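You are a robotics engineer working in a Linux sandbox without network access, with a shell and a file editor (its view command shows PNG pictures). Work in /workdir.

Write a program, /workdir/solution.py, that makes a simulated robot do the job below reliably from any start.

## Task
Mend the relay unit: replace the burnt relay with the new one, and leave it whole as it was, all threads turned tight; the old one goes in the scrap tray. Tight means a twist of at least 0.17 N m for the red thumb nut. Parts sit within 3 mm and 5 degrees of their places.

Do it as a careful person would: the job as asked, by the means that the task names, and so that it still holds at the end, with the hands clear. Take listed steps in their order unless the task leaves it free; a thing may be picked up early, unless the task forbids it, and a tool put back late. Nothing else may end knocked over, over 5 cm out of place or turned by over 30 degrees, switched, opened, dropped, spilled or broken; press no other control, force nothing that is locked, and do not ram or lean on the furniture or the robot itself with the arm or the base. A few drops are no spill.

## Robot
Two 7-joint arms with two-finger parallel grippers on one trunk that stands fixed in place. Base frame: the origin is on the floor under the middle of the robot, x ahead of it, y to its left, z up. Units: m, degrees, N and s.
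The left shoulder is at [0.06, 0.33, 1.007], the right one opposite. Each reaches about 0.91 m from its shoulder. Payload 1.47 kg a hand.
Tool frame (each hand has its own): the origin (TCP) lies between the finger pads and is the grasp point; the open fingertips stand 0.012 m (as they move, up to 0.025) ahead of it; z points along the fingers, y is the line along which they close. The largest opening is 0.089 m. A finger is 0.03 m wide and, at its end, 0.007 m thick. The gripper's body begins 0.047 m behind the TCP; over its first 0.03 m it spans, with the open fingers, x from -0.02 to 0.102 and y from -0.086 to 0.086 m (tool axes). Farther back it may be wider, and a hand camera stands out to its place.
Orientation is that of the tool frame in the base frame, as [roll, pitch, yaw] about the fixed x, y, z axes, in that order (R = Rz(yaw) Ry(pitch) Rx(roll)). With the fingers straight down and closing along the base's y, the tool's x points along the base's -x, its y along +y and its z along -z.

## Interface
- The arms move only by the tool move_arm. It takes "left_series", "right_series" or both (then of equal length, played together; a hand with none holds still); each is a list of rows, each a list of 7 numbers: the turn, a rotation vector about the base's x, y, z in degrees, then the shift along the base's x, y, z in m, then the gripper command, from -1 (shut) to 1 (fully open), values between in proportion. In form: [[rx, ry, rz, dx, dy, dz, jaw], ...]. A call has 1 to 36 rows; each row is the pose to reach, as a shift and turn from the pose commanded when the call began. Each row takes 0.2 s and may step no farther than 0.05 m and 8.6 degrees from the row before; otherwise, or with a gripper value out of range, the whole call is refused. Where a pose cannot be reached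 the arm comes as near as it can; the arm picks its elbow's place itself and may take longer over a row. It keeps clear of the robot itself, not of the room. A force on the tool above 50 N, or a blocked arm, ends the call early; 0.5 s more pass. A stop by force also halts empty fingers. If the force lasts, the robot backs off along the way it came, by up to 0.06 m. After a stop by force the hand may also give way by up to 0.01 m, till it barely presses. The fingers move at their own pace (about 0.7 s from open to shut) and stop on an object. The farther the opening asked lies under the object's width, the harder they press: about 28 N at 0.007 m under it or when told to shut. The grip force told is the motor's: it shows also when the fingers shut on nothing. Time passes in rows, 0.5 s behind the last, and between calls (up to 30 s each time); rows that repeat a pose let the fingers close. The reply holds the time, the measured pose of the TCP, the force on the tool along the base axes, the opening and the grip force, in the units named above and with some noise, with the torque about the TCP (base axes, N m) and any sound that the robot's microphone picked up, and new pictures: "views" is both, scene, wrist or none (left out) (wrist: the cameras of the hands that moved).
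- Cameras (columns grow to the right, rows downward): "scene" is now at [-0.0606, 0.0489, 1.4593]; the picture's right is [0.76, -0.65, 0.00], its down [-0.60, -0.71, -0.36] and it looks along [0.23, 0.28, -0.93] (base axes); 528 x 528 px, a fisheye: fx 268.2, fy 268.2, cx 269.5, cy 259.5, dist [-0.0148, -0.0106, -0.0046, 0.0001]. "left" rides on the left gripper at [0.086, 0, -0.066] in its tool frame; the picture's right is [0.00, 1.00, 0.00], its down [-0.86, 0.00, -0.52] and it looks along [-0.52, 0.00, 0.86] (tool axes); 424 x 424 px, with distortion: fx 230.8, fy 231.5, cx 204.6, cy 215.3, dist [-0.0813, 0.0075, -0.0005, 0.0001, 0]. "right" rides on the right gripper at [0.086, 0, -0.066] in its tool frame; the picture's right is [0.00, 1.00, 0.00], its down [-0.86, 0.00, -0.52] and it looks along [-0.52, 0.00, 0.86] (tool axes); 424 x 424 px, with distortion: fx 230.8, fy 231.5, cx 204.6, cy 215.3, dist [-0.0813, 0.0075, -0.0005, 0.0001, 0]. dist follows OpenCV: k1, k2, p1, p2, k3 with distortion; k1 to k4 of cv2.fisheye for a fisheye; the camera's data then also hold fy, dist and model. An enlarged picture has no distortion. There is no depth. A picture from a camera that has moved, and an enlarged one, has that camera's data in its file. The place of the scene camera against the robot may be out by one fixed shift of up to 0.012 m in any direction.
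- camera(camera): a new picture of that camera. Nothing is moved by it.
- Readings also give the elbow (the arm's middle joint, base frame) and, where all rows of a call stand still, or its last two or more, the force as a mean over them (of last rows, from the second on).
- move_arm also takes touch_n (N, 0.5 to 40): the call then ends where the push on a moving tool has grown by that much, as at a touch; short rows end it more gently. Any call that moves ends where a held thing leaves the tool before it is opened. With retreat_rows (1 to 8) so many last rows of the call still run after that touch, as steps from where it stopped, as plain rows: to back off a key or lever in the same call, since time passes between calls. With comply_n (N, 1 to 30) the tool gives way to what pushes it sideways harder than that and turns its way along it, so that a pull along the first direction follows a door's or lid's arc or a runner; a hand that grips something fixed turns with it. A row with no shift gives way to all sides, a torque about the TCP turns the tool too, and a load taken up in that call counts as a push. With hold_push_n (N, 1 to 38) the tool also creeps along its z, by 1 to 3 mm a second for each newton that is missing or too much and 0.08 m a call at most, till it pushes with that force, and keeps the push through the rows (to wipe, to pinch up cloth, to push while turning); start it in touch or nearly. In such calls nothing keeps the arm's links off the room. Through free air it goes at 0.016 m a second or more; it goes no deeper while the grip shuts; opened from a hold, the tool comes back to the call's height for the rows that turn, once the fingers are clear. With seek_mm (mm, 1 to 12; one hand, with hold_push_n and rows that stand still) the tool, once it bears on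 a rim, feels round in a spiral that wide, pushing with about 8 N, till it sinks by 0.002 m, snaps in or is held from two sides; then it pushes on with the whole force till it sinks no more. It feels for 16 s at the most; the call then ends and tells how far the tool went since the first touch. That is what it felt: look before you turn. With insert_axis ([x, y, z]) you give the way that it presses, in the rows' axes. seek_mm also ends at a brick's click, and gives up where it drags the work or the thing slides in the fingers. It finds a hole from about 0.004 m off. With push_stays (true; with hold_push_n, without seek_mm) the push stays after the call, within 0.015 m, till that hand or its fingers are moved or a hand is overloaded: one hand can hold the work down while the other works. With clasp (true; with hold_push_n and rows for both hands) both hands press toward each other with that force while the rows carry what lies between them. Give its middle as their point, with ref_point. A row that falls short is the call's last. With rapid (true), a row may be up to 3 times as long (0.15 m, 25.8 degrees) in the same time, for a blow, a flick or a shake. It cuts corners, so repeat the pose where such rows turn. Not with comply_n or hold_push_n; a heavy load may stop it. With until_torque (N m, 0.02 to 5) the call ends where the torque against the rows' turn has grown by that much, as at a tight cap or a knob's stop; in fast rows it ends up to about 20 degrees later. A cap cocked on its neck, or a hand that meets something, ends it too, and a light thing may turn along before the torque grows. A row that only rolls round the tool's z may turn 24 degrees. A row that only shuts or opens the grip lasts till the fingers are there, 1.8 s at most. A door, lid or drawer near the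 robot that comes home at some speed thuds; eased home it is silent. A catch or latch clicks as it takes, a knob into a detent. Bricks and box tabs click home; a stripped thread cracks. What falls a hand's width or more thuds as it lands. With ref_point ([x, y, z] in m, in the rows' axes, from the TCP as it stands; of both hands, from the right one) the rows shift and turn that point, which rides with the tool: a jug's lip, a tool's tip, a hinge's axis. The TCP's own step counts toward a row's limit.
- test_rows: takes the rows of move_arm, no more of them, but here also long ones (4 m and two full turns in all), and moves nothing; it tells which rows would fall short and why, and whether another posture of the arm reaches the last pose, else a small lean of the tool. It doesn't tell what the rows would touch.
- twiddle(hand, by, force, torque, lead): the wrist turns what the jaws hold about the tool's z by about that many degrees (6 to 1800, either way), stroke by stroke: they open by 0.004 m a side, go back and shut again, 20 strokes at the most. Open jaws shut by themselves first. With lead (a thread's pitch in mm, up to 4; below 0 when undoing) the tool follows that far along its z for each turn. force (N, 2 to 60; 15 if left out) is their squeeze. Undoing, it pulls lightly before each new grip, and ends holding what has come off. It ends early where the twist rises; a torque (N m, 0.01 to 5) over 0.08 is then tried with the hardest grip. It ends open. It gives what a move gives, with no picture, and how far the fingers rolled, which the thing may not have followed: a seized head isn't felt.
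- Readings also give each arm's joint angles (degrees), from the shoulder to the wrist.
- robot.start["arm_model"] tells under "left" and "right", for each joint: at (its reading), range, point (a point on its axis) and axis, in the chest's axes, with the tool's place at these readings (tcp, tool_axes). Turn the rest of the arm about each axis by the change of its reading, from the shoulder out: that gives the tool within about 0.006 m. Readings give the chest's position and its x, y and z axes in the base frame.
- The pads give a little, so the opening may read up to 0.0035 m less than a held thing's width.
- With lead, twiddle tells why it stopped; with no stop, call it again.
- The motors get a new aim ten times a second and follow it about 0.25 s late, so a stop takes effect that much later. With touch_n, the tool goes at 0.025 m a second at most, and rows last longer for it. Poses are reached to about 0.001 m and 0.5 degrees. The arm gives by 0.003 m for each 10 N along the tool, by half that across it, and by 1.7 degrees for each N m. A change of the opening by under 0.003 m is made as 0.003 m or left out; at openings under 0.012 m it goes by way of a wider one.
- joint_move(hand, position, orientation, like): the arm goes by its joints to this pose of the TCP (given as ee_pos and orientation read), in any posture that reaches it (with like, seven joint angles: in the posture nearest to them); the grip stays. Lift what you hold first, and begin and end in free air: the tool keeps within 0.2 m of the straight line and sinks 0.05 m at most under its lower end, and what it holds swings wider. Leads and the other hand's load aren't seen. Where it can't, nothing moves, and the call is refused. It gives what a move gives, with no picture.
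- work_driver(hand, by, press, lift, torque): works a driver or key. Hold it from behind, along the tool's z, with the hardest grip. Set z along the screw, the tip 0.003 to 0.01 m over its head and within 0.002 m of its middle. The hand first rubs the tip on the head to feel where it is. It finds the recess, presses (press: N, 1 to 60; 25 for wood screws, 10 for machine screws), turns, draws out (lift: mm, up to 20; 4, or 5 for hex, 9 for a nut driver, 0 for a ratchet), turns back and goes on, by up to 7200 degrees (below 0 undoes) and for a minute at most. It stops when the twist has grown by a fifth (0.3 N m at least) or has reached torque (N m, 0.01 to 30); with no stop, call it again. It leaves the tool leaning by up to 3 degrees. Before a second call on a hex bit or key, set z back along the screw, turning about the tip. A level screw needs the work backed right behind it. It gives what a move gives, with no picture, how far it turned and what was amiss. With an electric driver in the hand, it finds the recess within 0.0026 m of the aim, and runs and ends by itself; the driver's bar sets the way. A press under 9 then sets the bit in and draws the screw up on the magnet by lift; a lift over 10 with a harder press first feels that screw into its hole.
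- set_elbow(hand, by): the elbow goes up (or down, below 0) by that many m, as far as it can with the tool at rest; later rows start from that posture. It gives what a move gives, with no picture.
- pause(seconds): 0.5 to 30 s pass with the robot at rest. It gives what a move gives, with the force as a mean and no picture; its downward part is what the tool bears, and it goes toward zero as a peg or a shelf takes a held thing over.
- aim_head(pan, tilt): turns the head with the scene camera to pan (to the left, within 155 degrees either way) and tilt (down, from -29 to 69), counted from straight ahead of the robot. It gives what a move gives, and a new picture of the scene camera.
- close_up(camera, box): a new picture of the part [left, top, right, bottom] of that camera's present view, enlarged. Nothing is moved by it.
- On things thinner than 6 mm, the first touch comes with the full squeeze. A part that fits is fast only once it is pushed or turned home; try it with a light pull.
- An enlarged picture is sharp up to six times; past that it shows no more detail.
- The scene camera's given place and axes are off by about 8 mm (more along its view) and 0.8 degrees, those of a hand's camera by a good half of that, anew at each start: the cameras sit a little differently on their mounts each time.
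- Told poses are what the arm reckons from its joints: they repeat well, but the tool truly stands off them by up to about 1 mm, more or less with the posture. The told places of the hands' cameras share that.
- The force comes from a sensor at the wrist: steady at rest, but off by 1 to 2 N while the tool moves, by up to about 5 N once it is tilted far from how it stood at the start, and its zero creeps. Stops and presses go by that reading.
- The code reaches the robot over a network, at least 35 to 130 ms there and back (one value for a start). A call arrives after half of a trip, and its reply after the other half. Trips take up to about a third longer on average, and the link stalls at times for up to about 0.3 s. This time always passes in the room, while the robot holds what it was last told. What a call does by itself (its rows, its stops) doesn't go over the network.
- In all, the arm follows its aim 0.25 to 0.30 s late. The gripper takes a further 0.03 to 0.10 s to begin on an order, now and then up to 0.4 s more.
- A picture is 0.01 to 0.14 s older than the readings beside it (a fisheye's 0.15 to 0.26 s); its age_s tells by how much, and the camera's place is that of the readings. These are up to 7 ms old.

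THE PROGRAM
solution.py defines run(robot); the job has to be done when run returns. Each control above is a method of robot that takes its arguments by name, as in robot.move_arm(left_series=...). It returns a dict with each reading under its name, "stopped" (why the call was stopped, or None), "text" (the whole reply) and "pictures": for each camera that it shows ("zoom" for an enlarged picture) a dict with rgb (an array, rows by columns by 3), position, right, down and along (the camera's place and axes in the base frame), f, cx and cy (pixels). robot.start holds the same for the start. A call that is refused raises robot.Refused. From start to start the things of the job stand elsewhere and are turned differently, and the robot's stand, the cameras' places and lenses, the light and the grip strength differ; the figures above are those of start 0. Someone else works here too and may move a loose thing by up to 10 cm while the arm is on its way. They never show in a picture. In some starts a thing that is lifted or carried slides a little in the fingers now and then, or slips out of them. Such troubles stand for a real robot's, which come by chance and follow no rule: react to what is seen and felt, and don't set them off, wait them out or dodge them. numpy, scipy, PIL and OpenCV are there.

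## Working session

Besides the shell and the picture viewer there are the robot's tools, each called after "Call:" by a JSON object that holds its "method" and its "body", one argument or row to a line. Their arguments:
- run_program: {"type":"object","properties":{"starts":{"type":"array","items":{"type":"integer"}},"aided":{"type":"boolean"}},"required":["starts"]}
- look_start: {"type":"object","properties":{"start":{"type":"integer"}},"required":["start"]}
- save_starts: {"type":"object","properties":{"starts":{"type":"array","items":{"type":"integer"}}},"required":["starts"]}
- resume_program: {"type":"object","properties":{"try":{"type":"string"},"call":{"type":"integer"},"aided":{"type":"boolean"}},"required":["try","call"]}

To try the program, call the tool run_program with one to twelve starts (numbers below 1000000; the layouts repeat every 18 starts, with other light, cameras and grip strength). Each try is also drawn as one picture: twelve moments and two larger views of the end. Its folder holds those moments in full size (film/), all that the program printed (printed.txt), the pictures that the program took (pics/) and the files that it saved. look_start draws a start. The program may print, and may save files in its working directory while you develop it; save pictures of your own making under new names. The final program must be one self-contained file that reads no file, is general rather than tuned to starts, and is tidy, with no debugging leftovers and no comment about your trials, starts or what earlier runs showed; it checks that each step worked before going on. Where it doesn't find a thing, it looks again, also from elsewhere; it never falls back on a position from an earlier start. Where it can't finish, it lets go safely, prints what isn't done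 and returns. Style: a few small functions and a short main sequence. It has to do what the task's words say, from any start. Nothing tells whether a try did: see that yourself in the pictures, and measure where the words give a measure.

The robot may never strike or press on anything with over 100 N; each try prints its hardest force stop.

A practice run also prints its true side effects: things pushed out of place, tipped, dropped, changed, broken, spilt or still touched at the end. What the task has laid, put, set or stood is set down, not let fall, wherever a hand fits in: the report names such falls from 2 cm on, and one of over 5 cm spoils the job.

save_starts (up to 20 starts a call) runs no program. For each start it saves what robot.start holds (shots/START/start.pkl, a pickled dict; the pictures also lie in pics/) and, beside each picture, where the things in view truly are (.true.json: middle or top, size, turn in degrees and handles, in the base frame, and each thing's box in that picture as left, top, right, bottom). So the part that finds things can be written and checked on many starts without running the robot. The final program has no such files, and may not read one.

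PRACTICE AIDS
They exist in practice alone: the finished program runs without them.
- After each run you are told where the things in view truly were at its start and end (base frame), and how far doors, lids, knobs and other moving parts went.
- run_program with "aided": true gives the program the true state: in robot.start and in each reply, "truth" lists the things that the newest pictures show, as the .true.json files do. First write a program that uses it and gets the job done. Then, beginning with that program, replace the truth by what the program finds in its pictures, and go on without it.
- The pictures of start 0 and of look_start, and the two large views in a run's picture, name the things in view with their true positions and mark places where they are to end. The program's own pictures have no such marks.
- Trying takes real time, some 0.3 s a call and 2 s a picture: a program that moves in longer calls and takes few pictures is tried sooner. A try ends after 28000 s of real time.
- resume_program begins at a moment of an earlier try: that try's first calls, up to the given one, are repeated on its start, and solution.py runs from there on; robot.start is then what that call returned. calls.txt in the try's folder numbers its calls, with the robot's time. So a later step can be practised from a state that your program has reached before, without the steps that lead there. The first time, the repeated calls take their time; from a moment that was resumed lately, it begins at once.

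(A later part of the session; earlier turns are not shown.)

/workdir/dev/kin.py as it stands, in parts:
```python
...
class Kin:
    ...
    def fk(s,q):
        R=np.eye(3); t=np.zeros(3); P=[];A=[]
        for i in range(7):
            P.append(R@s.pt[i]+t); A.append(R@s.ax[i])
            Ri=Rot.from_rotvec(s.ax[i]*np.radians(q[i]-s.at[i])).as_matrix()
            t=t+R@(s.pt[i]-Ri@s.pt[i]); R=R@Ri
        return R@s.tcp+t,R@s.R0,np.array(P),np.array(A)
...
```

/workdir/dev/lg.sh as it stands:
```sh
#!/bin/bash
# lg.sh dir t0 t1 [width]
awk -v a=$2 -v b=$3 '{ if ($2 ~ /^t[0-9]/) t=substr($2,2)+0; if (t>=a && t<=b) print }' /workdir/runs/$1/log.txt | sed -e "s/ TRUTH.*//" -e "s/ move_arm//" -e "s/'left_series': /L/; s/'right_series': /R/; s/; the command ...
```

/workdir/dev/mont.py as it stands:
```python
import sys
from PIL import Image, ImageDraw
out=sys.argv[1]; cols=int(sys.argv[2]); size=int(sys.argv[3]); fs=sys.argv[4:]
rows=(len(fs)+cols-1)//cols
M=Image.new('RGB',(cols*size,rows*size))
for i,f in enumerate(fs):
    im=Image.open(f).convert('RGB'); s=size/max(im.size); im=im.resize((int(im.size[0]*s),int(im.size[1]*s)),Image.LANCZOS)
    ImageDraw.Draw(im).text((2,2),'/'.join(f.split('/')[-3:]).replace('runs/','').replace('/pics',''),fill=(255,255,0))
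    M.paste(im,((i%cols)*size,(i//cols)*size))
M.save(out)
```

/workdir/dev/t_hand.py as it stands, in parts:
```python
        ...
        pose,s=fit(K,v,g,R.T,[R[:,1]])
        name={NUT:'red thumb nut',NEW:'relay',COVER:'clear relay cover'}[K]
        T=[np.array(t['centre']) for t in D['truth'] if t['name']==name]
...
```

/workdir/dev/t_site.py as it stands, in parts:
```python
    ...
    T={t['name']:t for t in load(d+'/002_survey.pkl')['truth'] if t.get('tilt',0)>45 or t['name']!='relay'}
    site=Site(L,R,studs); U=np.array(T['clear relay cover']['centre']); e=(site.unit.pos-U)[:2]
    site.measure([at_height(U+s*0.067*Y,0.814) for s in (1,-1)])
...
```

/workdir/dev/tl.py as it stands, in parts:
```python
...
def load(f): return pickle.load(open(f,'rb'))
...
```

```bash
cd /workdir && python3 -c "
import pickle,numpy as np
np.set_printoptions(suppress=True,precision=3,linewidth=200)
d=pickle.load(open('shots/0/start.pkl','rb'))
for s in ('left','right'):
    for k,v in d['arm_model'][s].items(): print(s,k,np.array(v).tolist())
"; grep -h "^--" runs/006_start14/printed.txt | sed -e 's/| contact.*| joint angles:/ /' | cut -c1-150 | head -50; grep -h "joints allow" runs/00[2-7]*/printed.txt | head -2 | cut -c1-600; dev/lg.sh 008_start9 111 113 900 | head -1
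```

```text
left at [-77.8, -31.16, 54.97, 105.91, 25.07, 92.91, 154.24]
left range [[-175.0, 175.0], [-116.0, 118.0], [-175.0, 175.0], [-3.0, 181.0], [-175.0, 175.0], [-95.0, 178.0], [-175.0, 175.0]]
left point [[0.06, 0.33, 0.0], [0.06, 0.33, 0.0], [0.028, 0.1818, 0.2507], [0.0754, 0.1979, 0.2663], [0.3946, 0.3154, 0.3539], [0.3946, 0.3154, 0.3539], [0.463, 0.3485, 0.2569]]
left axis [[0.0, 0.0, -1.0], [-0.9774, 0.2114, 0.0], [0.1094, 0.5057, -0.8557], [-0.4129, 0.8062, 0.4237], [-0.8995, -0.4339, -0.0511], [-0.4345, 0.9007, 0.0006], [0.0, -0.0007, 1.0]]
left slides [False, False, False, False, False, False, False]
left tcp [0.463, 0.3486, 0.1071]
left tool_axes [[-1.0, 0.0, 0.0], [0.0, 1.0, 0.0007], [0.0, 0.0007, -1.0]]
right at [35.72, -10.22, 3.87, 112.4, 0.68, 77.67, -140.58]
right range [[-175.0, 175.0], [-116.0, 118.0], [-175.0, 175.0], [-3.0, 181.0], [-175.0, 175.0], [-95.0, 178.0], [-175.0, 175.0]]
right point [[0.06, -0.33, 0.0], [0.06, -0.33, 0.0], [0.0178, -0.3604, 0.2883], [0.0576, -0.3274, 0.2976], [0.3284, -0.1039, 0.301], [0.3284, -0.1039, 0.301], [0.3873, -0.0556, 0.2042]]
right axis [[0.0, 0.0, 1.0], [-0.5838, 0.8119, 0.0], [-0.1441, -0.1036, 0.9841], [-0.6364, 0.7713, -0.012], [0.7555, 0.6201, -0.2113], [-0.6345, 0.7729, -0.0004], [0.002, 0.0011, -1.0]]
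right slides [False, False, False, False, False, False, False]
right tcp [0.3876, -0.0554, 0.0544]
right tool_axes [[-1.0, 0.0006, -0.002], [0.0006, 1.0, 0.0011], [0.002, 0.0011, -1.0]]
-- home t 8.2 [90.1  0.  -0.2] | ee_pos: [0.4202, 0.2801, 1.0596]   [9.1, -22.7, -0.9, 124.0, -0.4, 78.4, -81.6] | elbow: [-0.003, 0.3411, 1.2979]
-- grip t 31.8 [293.  -25.1   0.4] | ee_pos: [0.4048, 0.1717, 0.7717]   [123.3, -17.7, -101.3, 157.9, 45.1, 1.3, 86.9] | elbow: [0.157, 0.3839, 1.2829
-- turned t 42.4 [114.7  65.1  -0.2] | ee_pos: [0.4298, 0.0697, 0.8098]   [62.1, 15.0, -42.0, 152.3, 127.8, 61.5, -159.0] | elbow: [0.1439, 0.246, 1.2
-- set t 46.0 [114.7  65.2  -0.1] | ee_pos: [0.4305, 0.0692, 0.7707]   [59.2, 25.7, -38.6, 150.4, 132.4, 69.9, -161.2] | elbow: [0.172, 0.206, 1.2529]
-- pull 1977 t 124.2 [134.7   0.2  -0.2] | ee_pos: [0.6002, 0.2167, 0.839]   [53.0, 33.2, -47.3, 106.1, 29.9, 53.7, -53.2] | elbow: [0.2049, 0.2011, 1
-- pull 2109 t 130.0 [135.2   0.2   0.3] | ee_pos: [0.6005, 0.217, 0.841]   [52.4, 32.9, -46.8, 105.7, 29.6, 54.3, -52.7] | elbow: [0.2059, 0.2029, 1.
-- pull 2241 t 136.6 [134.6   0.2  -0.1] | ee_pos: [0.6006, 0.216, 0.8524]   [53.0, 31.7, -47.5, 105.4, 28.2, 55.2, -52.1] | elbow: [0.202, 0.206, 1.2
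-- set t 144.1 [90.  -0.1 -0.2] | ee_pos: [0.5104, 0.2101, 0.7684]   [53.3, 24.2, -37.6, 128.7, 26.0, 34.4, -93.7] | elbow: [0.1801, 0.2229, 1.257] | 
-- pull 2024 t 221.7 [135.4  -0.1   0.3] | ee_pos: [0.6007, 0.0828, 0.8395]   [61.2, 41.7, -46.9, 93.4, 34.3, 60.3, -40.8] | elbow: [0.2011, 0.154, 1.
-- pull 2169 t 228.5 [134.2   0.   -0. ] | ee_pos: [0.6, 0.0836, 0.8525]   [61.7, 40.4, -47.6, 93.4, 33.1, 61.2, -41.4] | elbow: [0.1969, 0.1581, 1.20
-- set t 235.8 [90.3  0.3  0. ] | ee_pos: [0.51, 0.1496, 0.7691]   [61.6, 28.2, -40.0, 123.9, 30.3, 37.6, -89.3] | elbow: [0.1722, 0.193, 1.2462] | st
-- set t 254.2 [90.  -0.1 -0.1] | ee_pos: [0.5002, -0.0202, 0.7881]   [70.3, 37.0, -36.0, 104.7, 28.5, 47.5, -69.9] | elbow: [0.16, 0.1419, 1.215] | s
-- pulled t 268.7 [90.   0.3  0. ] | ee_pos: [0.5998, 0.1495, 0.8299]   [52.6, 34.6, -40.1, 101.9, 27.4, 53.5, -89.3] | elbow: [0.208, 0.1919, 1.2251]
-- touch t 308.2 [90.2 -0.1 -0. ] | ee_pos: [0.6003, 0.1498, 0.8132]   [36.2, 31.1, -20.2, 103.2, 13.7, 48.1, -80.3] | elbow: [0.2271, 0.2301, 1.2319]
-- seek t 311.6 [89.8 -0.1  0.2] | ee_pos: [0.6003, 0.1499, 0.8051]   [35.5, 31.9, -19.3, 103.1, 13.7, 47.5, -80.7] | elbow: [0.2312, 0.2301, 1.229] |
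-- top t 318.8 [90.2 -0.2 -0.3] | ee_pos: [0.6003, 0.1924, 0.8246]   [32.5, 27.7, -20.2, 106.4, 12.2, 47.7, -83.5] | elbow: [0.221, 0.249, 1.2441] | s
-- top t 323.4 [90.2 -0.1  0.1] | ee_pos: [0.6012, 0.1503, 0.8244]   [34.3, 29.9, -18.2, 102.5, 11.7, 49.6, -79.1] | elbow: [0.2259, 0.237, 1.2359] | 
-- press t 327.3 [90.   0.  -0.5] | ee_pos: [0.6013, 0.1504, 0.8244]   [34.2, 29.5, -17.9, 103.2, 11.4, 48.6, -79.1] | elbow: [0.224, 0.2379, 1.2371] 
-- top t 331.7 [90.  -0.1 -0.1] | ee_pos: [0.5999, 0.1502, 0.8244]   [33.8, 29.5, -17.5, 103.1, 11.2, 49.0, -78.9] | elbow: [0.2249, 0.2391, 1.2371] |
-- press t 335.4 [90.  -0.1 -0.1] | ee_pos: [0.5999, 0.1504, 0.8244]   [33.5, 29.4, -17.2, 103.0, 10.9, 49.1, -78.8] | elbow: [0.225, 0.2391, 1.2378] 
-- cover mid t 357.2 [90.  -0.3  0.4] | ee_pos: [0.5999, 0.1512, 0.8248]   [31.9, 29.4, -15.4, 102.5, 9.7, 49.8, -78.0] | elbow: [0.2271, 0.243, 1.237
-- cover down t 358.7 [89.9 -0.3  0.4] | ee_pos: [0.5999, 0.1511, 0.8243]   [31.8, 29.5, -15.3, 102.5, 9.7, 49.8, -78.0] | elbow: [0.2271, 0.243, 1.23
-- on stud t 377.6 [134.6   0.    0.1] | ee_pos: [0.6001, 0.2171, 0.8378]   [30.8, 25.7, -21.2, 107.0, 12.1, 49.5, -41.7] | elbow: [0.2172, 0.2589, 1.
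-- first t 380.2 [ 3.4  0.  -0. ] | ee_pos: [0.6004, 0.2169, 0.8375]   [8.3, 24.3, 3.8, 107.2, -2.0, 48.6, -163.4] | elbow: [0.226, 0.302, 1.2531]
-- do 264 t 386.1 [ 2.8 -0.2 -0.1] | ee_pos: [0.6007, 0.217, 0.8341]   [5.3, 24.6, 7.1, 107.5, -4.0, 47.9, -162.8] | elbow: [0.2279, 0.308, 1.252]
-- do 396 t 392.0 [ 2.9 -0.2 -0.2] | ee_pos: [0.6008, 0.2171, 0.8317]   [2.8, 24.9, 9.9, 107.7, -5.4, 47.5, -161.7] | elbow: [0.23, 0.3131, 1.2509]
-- do 528 t 397.6 [ 3.3 -0.1 -0.1] | ee_pos: [0.6004, 0.2171, 0.8298]   [3.0, 25.2, 9.7, 107.6, -5.5, 47.6, -161.2] | elbow: [0.2311, 0.312, 1.25]
-- do 660 t 405.2 [ 3.  -0.2 -0.2] | ee_pos: [0.6, 0.2171, 0.8297]   [2.7, 25.1, 10.0, 107.8, -5.6, 47.4, -161.5] | elbow: [0.2309, 0.3128, 1.25]
-- do 792 t 412.4 [2.9 0.2 0.2] | ee_pos: [0.601, 0.217, 0.8295]   [3.1, 25.5, 9.7, 107.1, -5.7, 48.1, -161.4] | elbow: [0.2322, 0.3121, 1.2489]
-- do 924 t 419.9 [ 3.   0.1 -0.3] | ee_pos: [0.6002, 0.217, 0.8294]   [3.2, 25.2, 9.4, 107.6, -5.1, 47.6, -161.8] | elbow: [0.2309, 0.312, 1.25]
-- do 1056 t 427.4 [ 3.  -0.2  0.1] | ee_pos: [0.6001, 0.217, 0.8291]   [1.6, 25.4, 11.3, 107.6, -6.8, 47.5, -160.6] | elbow: [0.2321, 0.3152, 1.2498]
-- do 1188 t 434.7 [3.2 0.2 0.1] | ee_pos: [0.5999, 0.217, 0.8288]   [1.8, 25.6, 11.1, 107.3, -6.6, 47.9, -160.5] | elbow: [0.2331, 0.3139, 1.2492]
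-- do 1320 t 442.4 [ 2.8 -0.1 -0.3] | ee_pos: [0.6006, 0.2171, 0.828]   [1.3, 25.5, 11.5, 107.7, -6.3, 47.3, -161.2] | elbow: [0.2319, 0.3159, 1.2491]
-- do 1452 t 449.7 [ 3.  -0.1  0.2] | ee_pos: [0.6007, 0.2172, 0.8277]   [2.1, 25.5, 10.8, 107.5, -6.6, 47.5, -160.6] | elbow: [0.232, 0.314, 1.2488]
-- do 1584 t 457.0 [ 3.2 -0.2  0.1] | ee_pos: [0.6005, 0.2169, 0.8275]   [2.1, 25.4, 10.8, 107.8, -6.4, 47.2, -160.6] | elbow: [0.2319, 0.3139, 1.2488
-- do 1716 t 464.6 [ 2.9  0.1 -0.2] | ee_pos: [0.6006, 0.2169, 0.8274]   [1.8, 25.6, 10.9, 107.4, -6.1, 47.6, -161.2] | elbow: [0.2327, 0.3152, 1.2491
-- do 1848 t 478.1 [ 3.1 -0.1 -0. ] | ee_pos: [0.6004, 0.217, 0.8266]   [1.7, 25.6, 11.1, 107.7, -6.5, 47.3, -160.7] | elbow: [0.2331, 0.3151, 1.249]
-- do 1980 t 491.9 [ 2.9 -0.2  0.1] | ee_pos: [0.6008, 0.217, 0.8263]   [1.7, 25.6, 11.2, 107.7, -6.8, 47.1, -160.6] | elbow: [0.233, 0.315, 1.2489]
-- do 2112 t 505.3 [ 3.   0.1 -0.1] | ee_pos: [0.6005, 0.2171, 0.8262]   [-0.4, 26.0, 13.4, 107.4, -7.8, 47.6, -160.0] | elbow: [0.2338, 0.3189, 1.248
-- do 2142 t 513.1 [104.9  -0.2  -0.1] | ee_pos: [0.6002, 0.2175, 0.8259]   [17.3, 25.3, -6.0, 107.8, 3.2, 47.0, -65.4] | elbow: [0.226, 0.2842, 1.248
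-- more t 513.9 [103.7  -0.2  -0.1] | ee_pos: [0.6002, 0.2175, 0.8259]   [17.1, 25.3, -5.8, 107.8, 3.1, 47.0, -66.5] | elbow: [0.2259, 0.2842, 1.2499]
-- more t 514.8 [102.5  -0.2  -0.1] | ee_pos: [0.6002, 0.2175, 0.8259]   [16.9, 25.3, -5.5, 107.8, 2.9, 47.0, -67.7] | elbow: [0.2269, 0.285, 1.25]
-- more t 515.6 [100.9  -0.2  -0.1] | ee_pos: [0.6002, 0.2175, 0.8259]   [16.6, 25.3, -5.3, 107.8, 2.8, 47.0, -69.1] | elbow: [0.2269, 0.285, 1.25]
-- more t 516.4 [99.1 -0.2 -0.1] | ee_pos: [0.6002, 0.2175, 0.8259]   [16.3, 25.3, -4.9, 107.8, 2.6, 46.9, -70.8] | elbow: [0.2272, 0.2859, 1.2501]
-- more t 517.2 [97.9 -0.2 -0.1] | ee_pos: [0.6002, 0.2175, 0.8259]   [16.1, 25.3, -4.7, 107.8, 2.5, 46.9, -71.9] | elbow: [0.2272, 0.2859, 1.2501]
-- more t 518.0 [96.4 -0.2 -0.1] | ee_pos: [0.6003, 0.2175, 0.8259]   [15.8, 25.3, -4.4, 107.8, 2.3, 46.9, -73.3] | elbow: [0.2269, 0.287, 1.25]
-- more t 518.8 [95.  -0.2 -0.1] | ee_pos: [0.6003, 0.2175, 0.8259]   [15.6, 25.3, -4.1, 107.8, 2.1, 46.9, -74.6] | elbow: [0.2269, 0.287, 1.25]
-- more t 519.6 [93.6 -0.2 -0.1] | ee_pos: [0.6003, 0.2175, 0.8259]   [15.4, 25.3, -3.9, 107.8, 2.0, 46.9, -75.9] | elbow: [0.2269, 0.288, 1.2499]
-- twiddle t 534.2 [53.   0.   0.1] | ee_pos: [0.6006, 0.2172, 0.8259]   [8.1, 25.4, 4.1, 107.6, -2.4, 47.2, -113.6] | elbow: [0.2309, 0.3018, 1.249] 
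-- on stud t 550.7 [134.8  -0.1  -0.1] | ee_pos: [0.6003, 0.0826, 0.8401]   [27.1, 31.5, -3.0, 95.2, 1.8, 53.4, -21.6] | elbow: [0.237, 0.242, 1.229] 
right joints allow a turn about the tool's z of: [360.0, -90.0]
{'stopped': None, 'text': "t: 12.4\nleft_ee_pos: [0.4704, 0.1602, 0.9505]\nleft_orientation: [-180.0, 0.2, 180.0]\nleft_contact_force: [0.0, 0.4, -0.3]\nleft_wrist_torque: [-0.03, 0.0, 0.0]\nleft_finger_gap: 0.0888\nleft_grasp_force: 0.0\nleft_joint angles: [-70.8, -43.0, 77.6, 121.1, 43.5, 75.2, 169.0]\nleft_elbow: [0.0451, 0.1319, 1.229]\nright_ee_pos: [0.3898, -0.2498, 1.0601]\nright_orientation: [180.0, 0.1, 179.9]\nright_contact_force: [-0.1, 0.0, 0.1]\nright_wrist_torque: [0.0, -0.01, -0.01]\nright_finger_gap: 0.0888\nright_grasp_force: 0.1\nright_joint angles: [27.3, -27.9, -10.7, 127.5
62 t112.1 travel<pick {L9} [0.5013, 0.0137, 0.8324] [112.2, -22.5, -0.3] gap 0.046 F[0.2, 0.4, 0.3] Tz 0.03 || left hand out of reach, approached as far as the arm can: row 9 (row 9: joint 1 at its end (1 is at the shoulder); short by 0.007 m and 4.0 degrees) | hardest press of base, trunk or arm so far: 165 N
```

```bash
cd /workdir && cat > dev/t_ik.py <<'E'
import sys; sys.path.insert(0,'dev')
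from kin import *
np.set_printoptions(suppress=True,precision=1,linewidth=200)
s=pickle.load(open('shots/14/start.pkl','rb')); K=Kin(s['arm_model']['left'],s['chest position'])
DOWN=Rot.from_euler('y',180,degrees=True)
def step(q,p,R,W):
    for _ in range(3):
        x,M,P,A=K.fk(q); e=np.r_[p-x,Rot.from_matrix(R@M.T).as_rotvec()]
        J=np.vstack([np.cross(A,x-P).T,A.T]); Jw=J*W
        q=q+np.degrees(Jw.T@np.linalg.solve(Jw@J.T+1e-7*np.eye(6),e))
    return q
def sim(q,way,W=np.ones(7)):
    q=np.array(q,float); x,M,_,_=K.fk(q); a=np.r_[x,(Rot.from_matrix(M)*DOWN).as_euler('ZYX',degrees=True)]; tr=[]
    for w in way:
        w=np.array(w,float)
        for t in np.linspace(0,1,40)[1:]:
            c=a+(w-a)*t; q=step(q,c[:3],(Rot.from_euler('ZYX',c[3:],degrees=True)*DOWN).as_matrix(),W); tr.append(np.r_[q,K.fk(q)[2][3]])
        a=w
    return q,np.array(tr)
if __name__=='__main__':
    print(sim([30.8, 25.7, -21.2, 107.0, 12.1, 49.5, -41.7],[[0.6004,0.2169,0.8375,3.4,0,0]])[0],'obs [8.3, 24.3, 3.8, 107.2, -2.0, 48.6, -163.4]')
    print(sim([-0.4, 26.0, 13.4, 107.4, -7.8, 47.6, -160.0],[[0.6002, 0.2175, 0.8259,104.9,0,0]])[0],'obs [17.3, 25.3, -6.0, 107.8, 3.2, 47.0, -65.4]')
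    print(sim([53.0, 31.7, -47.5, 105.4, 28.2, 55.2, -52.1],[[0.6,0.216,0.872,135,0,0],[0.51,0.21,0.86,90,0,0],[0.5104, 0.2101, 0.7684,90,0,0]])[0],'obs [53.3, 24.2, -37.6, 128.7, 26.0, 34.4, -93.7]')
    print(sim([61.6, 28.2, -40.0, 123.9, 30.3, 37.6, -89.3],[[.51,.15,.88,90,0,0],[.6,.15,.88,90,0,0],[.6,.15,.808,90,0,0],[.6,.15,.875,90,0,0],[.5,-.02,.875,90,0,0],[0.5002, -0.0202, 0.7881,90,0,0]])[0],'obs [70.3, 37.0, -36.0, 104.7, 28.5, 47.5, -69.9]')
    print(sim([9.1, -22.7, -0.9, 124.0, -0.4, 78.4, -81.6],[[.56,.15,1.06,10,0,0],[.6,.15,.89,0,0,0],[.6,.15,.89,130,0,0],[.4048,.1717,.89,293,0,0],[.4048,.1717,.87,293,-25,0],[.4048,.1717,.7717,293,-25,0]])[0],'obs [123.3, -17.7, -101.3, 157.9, 45.1, 1.3, 86.9]')
E
python3 dev/t_ik.py
```

```text
[  11.3   24.2    0.6  107.2   -0.3   48.6 -164.6] obs [8.3, 24.3, 3.8, 107.2, -2.0, 48.6, -163.4]
[ 15.4  25.3  -4.  107.7   2.3  47.  -64.9] obs [17.3, 25.3, -6.0, 107.8, 3.2, 47.0, -65.4]
[ 53.7  24.5 -38.1 128.4  26.5  34.9 -94.1] obs [53.3, 24.2, -37.6, 128.7, 26.0, 34.4, -93.7]
[ 71.1  37.5 -37.1 104.5  29.6  48.  -70.6] obs [70.3, 37.0, -36.0, 104.7, 28.5, 47.5, -69.9]
[ 123.   -17.6 -101.5  158.    42.8    1.8   88.8] obs [123.3, -17.7, -101.3, 157.9, 45.1, 1.3, 86.9]
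```

```bash
cd /workdir && dev/lg.sh 008_start15 775 1020 215 | grep -v "look<\|settle<\|<rest\|lookouts\|release"
```

```text
274 t799.9 twiddle<put_nut_on twiddle {force: 30, by: 1080, lead: 0.8, torque: 0.25} [0.65, 0.2671, 0.8379] [-16.1, 0.4, -0.7] gap 0.0371 F[0.1, 0.1, 0.3] Tz 0.0 || fingers rolled: 990.0 | strokes: 7
275 t803.1 travel<nut_rise<put_nut_on {L13} [0.6496, 0.2653, 0.8639] [75.3, 0.1, 0.0] gap 0.0371 F[0.1, 0.1, 0.2] Tz -0.01
      # fit nut -> (P([0.6495, 0.2654, 0.8171],[0.0, 0.0, 0.0]),0.8836)
      # nut_rise  -> 0.0027
277 t805.3 go<twiddle<put_nut_on {L7, touch_n: 4} [0.6494, 0.2654, 0.8387] [75.1, 0.1, -0.0] gap 0.0371 F[0.0, 0.3, 0.3] Tz 0.0
280 t871.5 twiddle<put_nut_on twiddle {force: 30, by: 1080, lead: 0.8, torque: 0.25} [0.6498, 0.2666, 0.836] [-15.4, -0.1, -0.1] gap 0.0374 F[0.0, 0.1, 0.5] Tz -0.01 || fingers rolled: 990.0 | strokes: 7
281 t874.7 travel<nut_rise<put_nut_on {L13} [0.6498, 0.2652, 0.8643] [74.9, 0.0, -0.1] gap 0.0374 F[0.2, 0.3, 0.4] Tz -0.01
      # fit nut -> (P([0.6495, 0.2654, 0.8148],[0.0, 0.0, 0.0]),0.8600)
      # nut_rise  -> 0.0004
283 t877.0 go<twiddle<put_nut_on {L8, touch_n: 4} [0.6499, 0.2654, 0.8367] [74.8, 0.0, -0.1] gap 0.0374 F[0.1, 0.1, 0.1] Tz 0.0
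287 t903.8 twiddle<put_nut_on twiddle {force: 30, by: 1080, lead: 0.8, torque: 0.25} [0.6502, 0.2662, 0.8354] [149.4, -0.5, -0.3] gap 0.0371 F[0.1, 0.2, 0.3] Tz 0.0 || fingers rolled: 92.0 | strokes: 4 | stopped: th
288 t906.6 travel<nut_rise<put_nut_on {L11} [0.6489, 0.2651, 0.8647] [74.9, -0.2, -0.0] gap 0.0371 F[0.6, 0.3, 0.1] Tz 0.0
      # fit nut -> (P([0.6495, 0.2654, 0.815],[0.0, 0.0, 0.0]),0.8833)
      # nut_rise  -> 0.0006
290 t908.9 travel<nut_rise<put_nut_on {L4} [0.6498, 0.1321, 0.8641] [75.1, 0.1, -0.1] gap 0.0371 F[0.3, 0.3, 0.1] Tz 0.0
      # fit nut -> (P([0.6494, 0.1314, 0.8174],[0.0, 0.0, 0.0]),0.0000)
      # nut_rise  -> None
294 t915.9 travel<inspect<find {L11} [0.5925, 0.3299, 0.9001] [79.8, 0.1, -0.1] gap 0.0698 F[0.3, 0.2, 0.4] Tz 0.0
      # resting_pose nut -> (P([0.5897, 0.3288, 0.7474],[90.0, 0.0, 0.0]),0.8595)
      # find nut -> P([0.5897, 0.3288, 0.7474],[90.0, 0.0, 0.0])
      # plan_grasp nut -> G(left,[0.0, 0.0, 21.5],[90.0, 0.0, -0.0],0.042)
296 t917.6 travel<pick<bring<put_nut_on {L3} [0.5901, 0.3281, 0.824] [89.6, 0.1, 0.1] gap 0.0421 F[-0.4, -0.1, 0.0] Tz 0.0
      # fit nut -> (P([0.5893, 0.3287, 0.7474],[119.0, 0.0, 0.0]),0.8668)
298 t918.6 go<pick<bring<put_nut_on {L1} [0.5892, 0.3292, 0.8046] [90.1, -0.1, -0.4] gap 0.0421 F[0.2, 0.2, 0.4] Tz 0.0
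299 t921.0 go<pick<bring<put_nut_on {L9, touch_n: 4} [0.5888, 0.3284, 0.7681] [89.6, 0.1, 0.1] gap 0.0421 F[0.3, -0.1, 0.4] Tz 0.01
300 t922.2 jaws<grip<pick<bring<put_nut_on {L1} [0.5887, 0.3284, 0.7683] [89.6, 0.1, 0.1] gap 0.0248 F[0.3, 0.0, 0.5] Tz 0.01
301 t923.5 go<feel<pick<bring<put_nut_on {L3, touch_n: 8} [0.5882, 0.3285, 0.7761] [89.6, 0.1, 0.1] gap 0.0248 F[0.0, -0.2, 0.3] Tz 0.0
302 t926.1 travel<bring<put_nut_on {L14} [0.5891, 0.2059, 0.8429] [108.6, -0.1, 0.1] gap 0.0 F[0.0, 0.2, 0.0] Tz 0.0 || stopped in row 10: the held thing left the tool
      # PRINT the nut slipped out of the fingers; looking again
306 t930.6 travel<nut_rise<put_nut_on {L5} [0.6505, 0.1312, 0.8651] [74.9, -0.3, -0.0] gap 0.0382 F[0.5, 0.1, 0.7] Tz -0.01
      # fit nut -> (P([0.6494, 0.1314, 0.8174],[0.0, 0.0, 0.0]),0.0000)
      # nut_rise  -> None
310 t936.8 travel<inspect<find {L11} [0.6091, 0.2457, 0.9002] [79.9, 0.1, -0.0] gap 0.0698 F[-0.1, -0.4, 0.2] Tz -0.01
      # resting_pose nut -> (P([0.6051, 0.2436, 0.7474],[109.0, 0.0, 0.0]),0.6661)
      # find nut -> P([0.6051, 0.2436, 0.7474],[109.0, 0.0, 0.0])
      # plan_grasp nut -> None
      # plan_grasp nut -> G(right,[-11.7, -4.1, 23.7],[-11.0, -11.0, 17.0],0.032)
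314 t942.4 go<unwind {R5} [0.4197, -0.1504, 1.0894] [-0.1, 0.0, -0.1] gap 0.0889 F[-0.1, 1.1, 0.5] Tz 0.02
315 t945.0 unwind {position: [0.42, -0.15, 1.0899999999999999], orientation: [180, 0, 90]} [0.4198, -0.1502, 1.0899] [-90.0, -0.1, -0.0] gap 0.0889 F[0.2, 1.4, 0.9] Tz 0.02
316 t948.7 travel<pick {R15} [0.5933, 0.2404, 0.8414] [-11.1, -10.5, 16.6] gap 0.032 F[-0.1, 1.6, 1.2] Tz -0.04
      # fit nut -> (P([0.6035, 0.2451, 0.7474],[114.0, 0.0, 0.0]),0.4737)
318 t949.8 go<pick {R1} [0.5936, 0.2383, 0.8212] [-11.0, -10.8, 17.0] gap 0.032 F[0.1, 1.4, 1.0] Tz -0.03
319 t953.0 go<pick {R13, touch_n: 4} [0.5935, 0.2396, 0.7722] [-11.0, -10.8, 17.1] gap 0.032 F[-0.2, 1.4, 1.6] Tz -0.04
320 t954.3 jaws<grip<pick {R1} [0.5939, 0.2405, 0.776] [-11.1, -10.9, 17.3] gap 0.0122 F[-2.1, -0.2, 6.5] Tz -0.05
      # PRINT the fingers missed the nut; looking again
325 t965.3 travel<nut_rise<put_nut_on {L10} [0.6496, 0.1312, 0.8653] [75.4, -0.5, -0.1] gap 0.0382 F[0.1, -0.2, 0.7] Tz 0.0
      # fit nut -> (P([0.6494, 0.1314, 0.8174],[0.0, 0.0, 0.0]),0.0000)
      # nut_rise  -> None
329 t971.3 travel<inspect<find {L11} [0.6106, 0.2455, 0.9009] [80.3, 0.1, 0.3] gap 0.0698 F[0.2, -0.5, 0.3] Tz 0.0
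      # resting_pose nut -> (P([0.6058, 0.2449, 0.7474],[22.0, 0.0, 0.0]),0.5818)
331 t974.2 travel<inspect<find {L10} [0.6094, 0.2457, 0.9002] [9.7, -0.3, 0.0] gap 0.0698 F[0.1, -0.6, 0.6] Tz 0.0
      # resting_pose nut -> (P([0.6061, 0.2438, 0.7474],[2.0, 0.0, 0.0]),0.8030)
      # find nut -> P([0.6061, 0.2438, 0.7474],[2.0, 0.0, 0.0])
      # plan_grasp nut -> None
      # plan_grasp nut -> G(left,[-10.6, 0.4, 24.8],[182.0, 10.0, 2.0],0.042)
333 t978.1 travel<pick {L13} [0.6022, 0.2447, 0.8622] [99.4, 5.2, 0.7] gap 0.0421 F[0.1, -0.3, 0.2] Tz 0.0
334 t981.1 travel<pick {L12} [0.5956, 0.244, 0.8412] [-178.1, 9.3, 2.0] gap 0.0421 F[0.1, 0.0, -0.3] Tz 0.0
      # fit nut -> (P([0.6049, 0.2438, 0.7474],[2.0, 0.0, 0.0]),0.4078)
336 t982.1 go<pick {L1} [0.596, 0.2446, 0.8213] [-178.3, 9.8, 1.8] gap 0.0421 F[0.2, 0.0, -0.2] Tz -0.01
337 t985.3 go<pick {L13, touch_n: 4} [0.5951, 0.2444, 0.7718] [-178.2, 9.8, 1.8] gap 0.0421 F[-0.1, -0.2, 0.2] Tz 0.01
338 t986.3 jaws<grip<pick {L1} [0.5957, 0.2457, 0.7758] [-177.6, 10.3, 1.8] gap 0.0148 F[-2.4, 2.8, 6.8] Tz 0.03
      # PRINT the fingers missed the nut; looking again
342 t993.6 travel<nut_rise<put_nut_on {L17} [0.6495, 0.1313, 0.8644] [75.1, -0.2, 0.4] gap 0.0382 F[0.2, -0.2, 0.3] Tz 0.0
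      # fit nut -> (P([0.6494, 0.1314, 0.8174],[0.0, 0.0, 0.0]),0.0000)
      # nut_rise  -> None
346 t1000.4 travel<inspect<find {L11} [0.6075, 0.2491, 0.9004] [79.8, 0.0, 0.2] gap 0.0706 F[0.5, 0.0, 0.7] Tz 0.0
      # resting_pose nut -> (P([0.6016, 0.2465, 0.7524],[94.0, 90.0, 0.0]),0.7407)
      # find nut -> P([0.6016, 0.2465, 0.7524],[94.0, 90.0, 0.0])
      # plan_grasp nut -> None
      # plan_grasp nut -> G(left,[0.0, 0.0, 26.3],[94.0, 0.0, -0.0],0.042)
348 t1002.7 travel<pick {L2} [0.6002, 0.2453, 0.858] [94.4, -0.1, 0.2] gap 0.0421 F[0.3, -0.2, 0.3] Tz 0.0
      # fit nut -> (P([0.602, 0.2467, 0.7524],[95.0, 90.0, 0.0]),0.7833)
350 t1003.7 go<pick {L1} [0.6023, 0.247, 0.8375] [94.3, 0.3, -0.4] gap 0.0421 F[0.3, -0.4, 0.2] Tz 0.0
351 t1005.1 go<pick {L15, touch_n: 4} [0.6023, 0.2471, 0.8312] [94.4, 0.1, -0.4] gap 0.0425 F[0.0, 0.4, 0.9] Tz 0.01 || stopped in row 4: the force on the tool changed by as much as was asked; the commanded pose now
      # PRINT the fingers met something over the nut; looking again
355 t1009.5 travel<nut_rise<put_nut_on {L4} [0.6496, 0.1316, 0.8644] [75.0, 0.0, 0.2] gap 0.0385 F[0.2, 0.1, 0.5] Tz -0.01
      # fit nut -> (P([0.6494, 0.1314, 0.8174],[0.0, 0.0, 0.0]),0.0000)
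      # nut_rise  -> None
359 t1015.5 travel<inspect<find {L11} [0.6078, 0.2485, 0.9008] [80.0, -0.1, 0.2] gap 0.0706 F[0.1, -0.1, 0.0] Tz 0.0
      # resting_pose nut -> (P([0.6023, 0.2469, 0.7524],[94.0, 90.0, 0.0]),0.7369)
      # find nut -> P([0.6023, 0.2469, 0.7524],[94.0, 90.0, 0.0])
      # plan_grasp nut -> None
      # plan_grasp nut -> G(left,[0.0, 0.0, 26.3],[94.0, 0.0, -0.0],0.042)
361 t1016.8 travel<pick {L2} [0.6019, 0.2484, 0.8573] [94.2, 0.3, 0.2] gap 0.0425 F[0.2, 0.3, 0.2] Tz 0.01
      # fit nut -> (P([0.6016, 0.2459, 0.7524],[95.0, 90.0, 0.0]),0.7679)
363 t1017.8 go<pick {L1} [0.6018, 0.2444, 0.8369] [94.1, -0.2, -0.2] gap 0.0425 F[0.1, 0.3, 0.0] Tz -0.01
364 t1019.2 go<pick {L15, touch_n: 4} [0.6024, 0.2447, 0.8311] [94.1, -0.2, -0.5] gap 0.0421 F[-0.2, -0.1, 1.1] Tz 0.0 || stopped in row 4: the force on the tool changed by as much as was asked; the commanded pose n
      # PRINT the fingers met something over the nut; looking again
```

```bash
cd /workdir && dev/lg.sh 008_start11 590 668 215 | grep -v "settle<\|<rest\|lookouts\|release"; grep -h "look_in_hand" -A1 runs/008_*/log.txt | sed -e 's/ close_up.*TRUTH//; s/clear relay cover/cover/; s/red thumb//g' | cut -c1-330 | grep -v "^--" | grep "fit"
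```

```text
180 t598.0 travel<inspect<find {L11} [0.5444, 0.0386, 0.9] [80.1, -0.0, 0.0] gap 0.0703 F[0.0, 0.4, 0.0] Tz -0.01
181 t598.0 look<inspect<find<make_ready<bring<plug_in_new_relay
      # resting_pose new relay -> (P([0.5397, 0.0407, 0.7644],[-65.0, 0.0, 0.0]),0.8749)
      # find new relay -> P([0.5397, 0.0407, 0.7644],[-65.0, 0.0, 0.0])
      # plan_grasp new relay -> G(left,[0.0, 0.0, 17.5],[115.0, 0.0, -0.0],0.046)
182 t600.1 travel<pick<bring<plug_in_new_relay {L5} [0.5391, 0.0402, 0.8369] [114.2, 0.1, -0.2] gap 0.0464 F[0.0, -0.2, 0.3] Tz 0.01
183 t600.1 look<pick<bring<plug_in_new_relay
      # fit new relay -> (P([0.5401, 0.041, 0.7644],[-65.0, 0.0, 0.0]),0.8797)
184 t601.1 go<pick<bring<plug_in_new_relay {L1} [0.5401, 0.0404, 0.8174] [114.6, 0.0, 0.3] gap 0.0464 F[0.4, 0.0, 0.2] Tz -0.01
185 t603.5 go<pick<bring<plug_in_new_relay {L9, touch_n: 4} [0.5393, 0.0415, 0.7808] [114.6, 0.0, -0.1] gap 0.0464 F[-0.5, 0.4, -0.1] Tz 0.01
186 t604.7 jaws<grip<pick<bring<plug_in_new_relay {L1} [0.5393, 0.0414, 0.7816] [114.6, 0.1, -0.1] gap 0.0279 F[-0.3, 0.1, 0.2] Tz 0.0
187 t605.9 go<feel<pick<bring<plug_in_new_relay {L3, touch_n: 8} [0.5393, 0.0414, 0.7893] [114.6, 0.1, -0.1] gap 0.0279 F[0.0, 0.1, -0.4] Tz -0.01
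188 t611.0 travel<bring<plug_in_new_relay {L22} [0.5901, 0.2006, 0.8675] [-89.9, -0.1, 0.2] gap 0.0279 F[-0.1, -0.1, 0.0] Tz -0.02
189 t611.0 look<look_in_hand<bring<plug_in_new_relay
      # fit new relay -> (P([0.5893, 0.2053, 0.8555],[90.0, 0.0, -0.0]),0.4442)
190 t612.6 travel<bring<plug_in_new_relay {L4} [0.6502, 0.1972, 0.8534] [-90.0, -0.0, -0.1] gap 0.0279 F[0.0, 0.0, -0.2] Tz -0.02
      # bring new relay -> [0.6499, 0.1966, 0.7994]
194 t617.7 go<feel<seat<plug_in_new_relay {L10, touch_n: 3} [0.6502, 0.1968, 0.8167] [-90.0, -0.0, -0.1] gap 0.0279 F[-0.3, -0.3, -0.2] Tz -0.01
196 t620.2 go<feel<seat<plug_in_new_relay {L22, touch_n: 2.5} [0.6499, 0.1966, 0.8153] [-90.0, 0.0, -0.0] gap 0.0279 F[0.0, 0.2, 0.2] Tz -0.01 || stopped in row 5: the force on the tool changed by as much as was ask
197 t625.2 seat<plug_in_new_relay {L5, hold_push_n: 22, seek_mm: 4} [0.6447, 0.1897, 0.8155] [-90.1, -0.3, 0.4] gap 0.0279 F[1.3, -2.5, 6.9] Tz 0.0 || the left tool went since the first touch: [-0.0056, -0.0068, 0.0
      # seat  -> False
      # PRINT the new relay does not go in; looking again
198 t627.0 go<feel<let_go {L6, touch_n: 8} [0.6437, 0.1928, 0.8296] [-89.9, 0.1, 0.1] gap 0.0279 F[0.1, -0.2, -0.2] Tz -0.01
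199 t630.0 travel<put<let_go {L12} [0.5352, 0.1931, 0.8214] [-90.0, -0.4, 2.5] gap 0.0279 F[-0.6, 0.3, 0.8] Tz -0.01 || stopped in row 12: the force on the tool passed its limit at 50 N (the readings are from after 
      # PRINT the left arm was stopped: stopped in row 12: the force on the tool passed its limit at 50 N (the readings are from after the stop)
203 t642.3 travel<inspect<find {L14} [0.4948, 0.1088, 0.8999] [79.9, -0.1, -0.2] gap 0.0699 F[-0.3, 0.5, 0.3] Tz -0.01 || heard: thud, thud, thud
204 t642.3 look<inspect<find<make_ready<bring<plug_in_new_relay
      # resting_pose new relay -> (P([0.4945, 0.1088, 0.7644],[25.0, 0.0, 0.0]),0.4097)
205 t645.4 travel<inspect<find {L10} [0.4951, 0.1078, 0.9001] [9.9, 0.1, -0.1] gap 0.0699 F[-0.3, 0.1, 0.0] Tz -0.02
206 t645.4 look<inspect<find<make_ready<bring<plug_in_new_relay
      # resting_pose new relay -> (P([0.4998, 0.1042, 0.7539],[-155.0, 90.0, 0.0]),0.6220)
      # find new relay -> P([0.4998, 0.1042, 0.7539],[-155.0, 90.0, 0.0])
      # plan_grasp new relay -> None
      # plan_grasp new relay -> G(right,[0.0, 0.0, 17.5],[-155.0, 0.0, -0.0],0.046)
209 t650.9 go<unwind {R5} [0.4203, -0.1495, 1.0898] [-0.1, 0.0, -0.1] gap 0.0888 F[0.0, 0.5, 0.4] Tz -0.02
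210 t653.5 unwind {position: [0.42, -0.15, 1.0899999999999999], orientation: [180, 0, 90]} [0.4203, -0.1504, 1.0901] [-89.9, -0.1, 0.0] gap 0.0888 F[0.0, 0.5, 0.4] Tz -0.01
211 t656.4 travel<pick {R11} [0.4994, 0.1045, 0.826] [-155.0, 0.0, 0.1] gap 0.046 F[-0.3, 0.5, 0.4] Tz -0.01
212 t656.4 look<pick<make_ready<bring<plug_in_new_relay
      # fit new relay -> (P([0.4998, 0.1042, 0.7539],[-155.0, 90.0, 0.0]),0.0000)
      # PRINT the new relay is no longer where it was; looking again
213 t658.4 go<feel<let_go {L6, touch_n: 8} [0.4203, 0.2699, 1.0996] [10.1, 0.1, 0.0] gap 0.0699 F[-0.1, -0.3, 0.2] Tz -0.02
214 t662.7 travel<put<let_go {L19} [0.5062, 0.2172, 0.8226] [10.4, -0.4, -3.1] gap 0.0695 F[-0.1, 0.4, 0.3] Tz -0.01 || stopped in row 19: the force on the tool passed its limit at 50 N (the readings are from after 
      # PRINT the left arm was stopped: stopped in row 19: the force on the tool passed its limit at 50 N (the readings are from after the stop)
      # PRINT the new relay slipped out of the fingers; looking again
      # fit new relay -> (P([0.5893, 0.2053, 0.8555],[90.0, 0.0, -0.0]),0.4442)
      # fit new relay -> (P([0.5894, 0.1989, 0.8503],[90.0, -0.0, -0.0]),0.7768)
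      # fit cover -> (P([0.5896, 0.1994, 0.8506],[90.0, 0.0, -0.0]),0.1690)
      # fit nut -> (P([0.5886, 0.2653, 0.8512],[150.0, 0.0, -0.0]),0.8557)
      # fit nut -> (P([0.6487, 0.2645, 0.838],[150.0, 0.0, -0.0]),0.8628)
      # fit new relay -> (P([0.542, 0.1536, 0.8525],[90.0, 0.0, -0.0]),0.4707)
      # fit new relay -> (P([0.4892, 0.101, 0.8502],[89.0, -0.0, 0.0]),0.6651)
      # fit cover -> (P([0.49, 0.0998, 0.8621],[90.0, -0.0, 0.0]),0.1311)
      # fit nut -> (P([0.4894, 0.168, 0.8502],[30.0, 0.0, -0.0]),0.7265)
      # fit nut -> (P([0.5494, 0.166, 0.8379],[30.0, -0.0, -1.0]),0.7649)
```

```bash
cd /workdir && python3 dev/mont.py dev/m.png 5 320 runs/008_start{3,5,11,15}/*look_in_hand.jpg runs/008_start11/0179*.jpg runs/008_start3/0143*.jpg runs/008_start3/017[13]*.jpg runs/008_start15/03{11,32,47}*.jpg runs/008_start15/0309*.jpg runs/008_start11/0202*.jpg  runs/008_start11/*view_sockets.jpg; ls runs/008_start{3,5,11,15}/*look_in_hand.jpg
```

```text
runs/008_start11/0189_look_in_hand.jpg
runs/008_start15/0197_look_in_hand.jpg
runs/008_start15/0225_look_in_hand.jpg
runs/008_start15/0254_look_in_hand.jpg
runs/008_start15/0256_look_in_hand.jpg
runs/008_start3/0153_look_in_hand.jpg
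runs/008_start5/0195_look_in_hand.jpg
runs/008_start5/0220_look_in_hand.jpg
runs/008_start5/0249_look_in_hand.jpg
runs/008_start5/0251_look_in_hand.jpg
```

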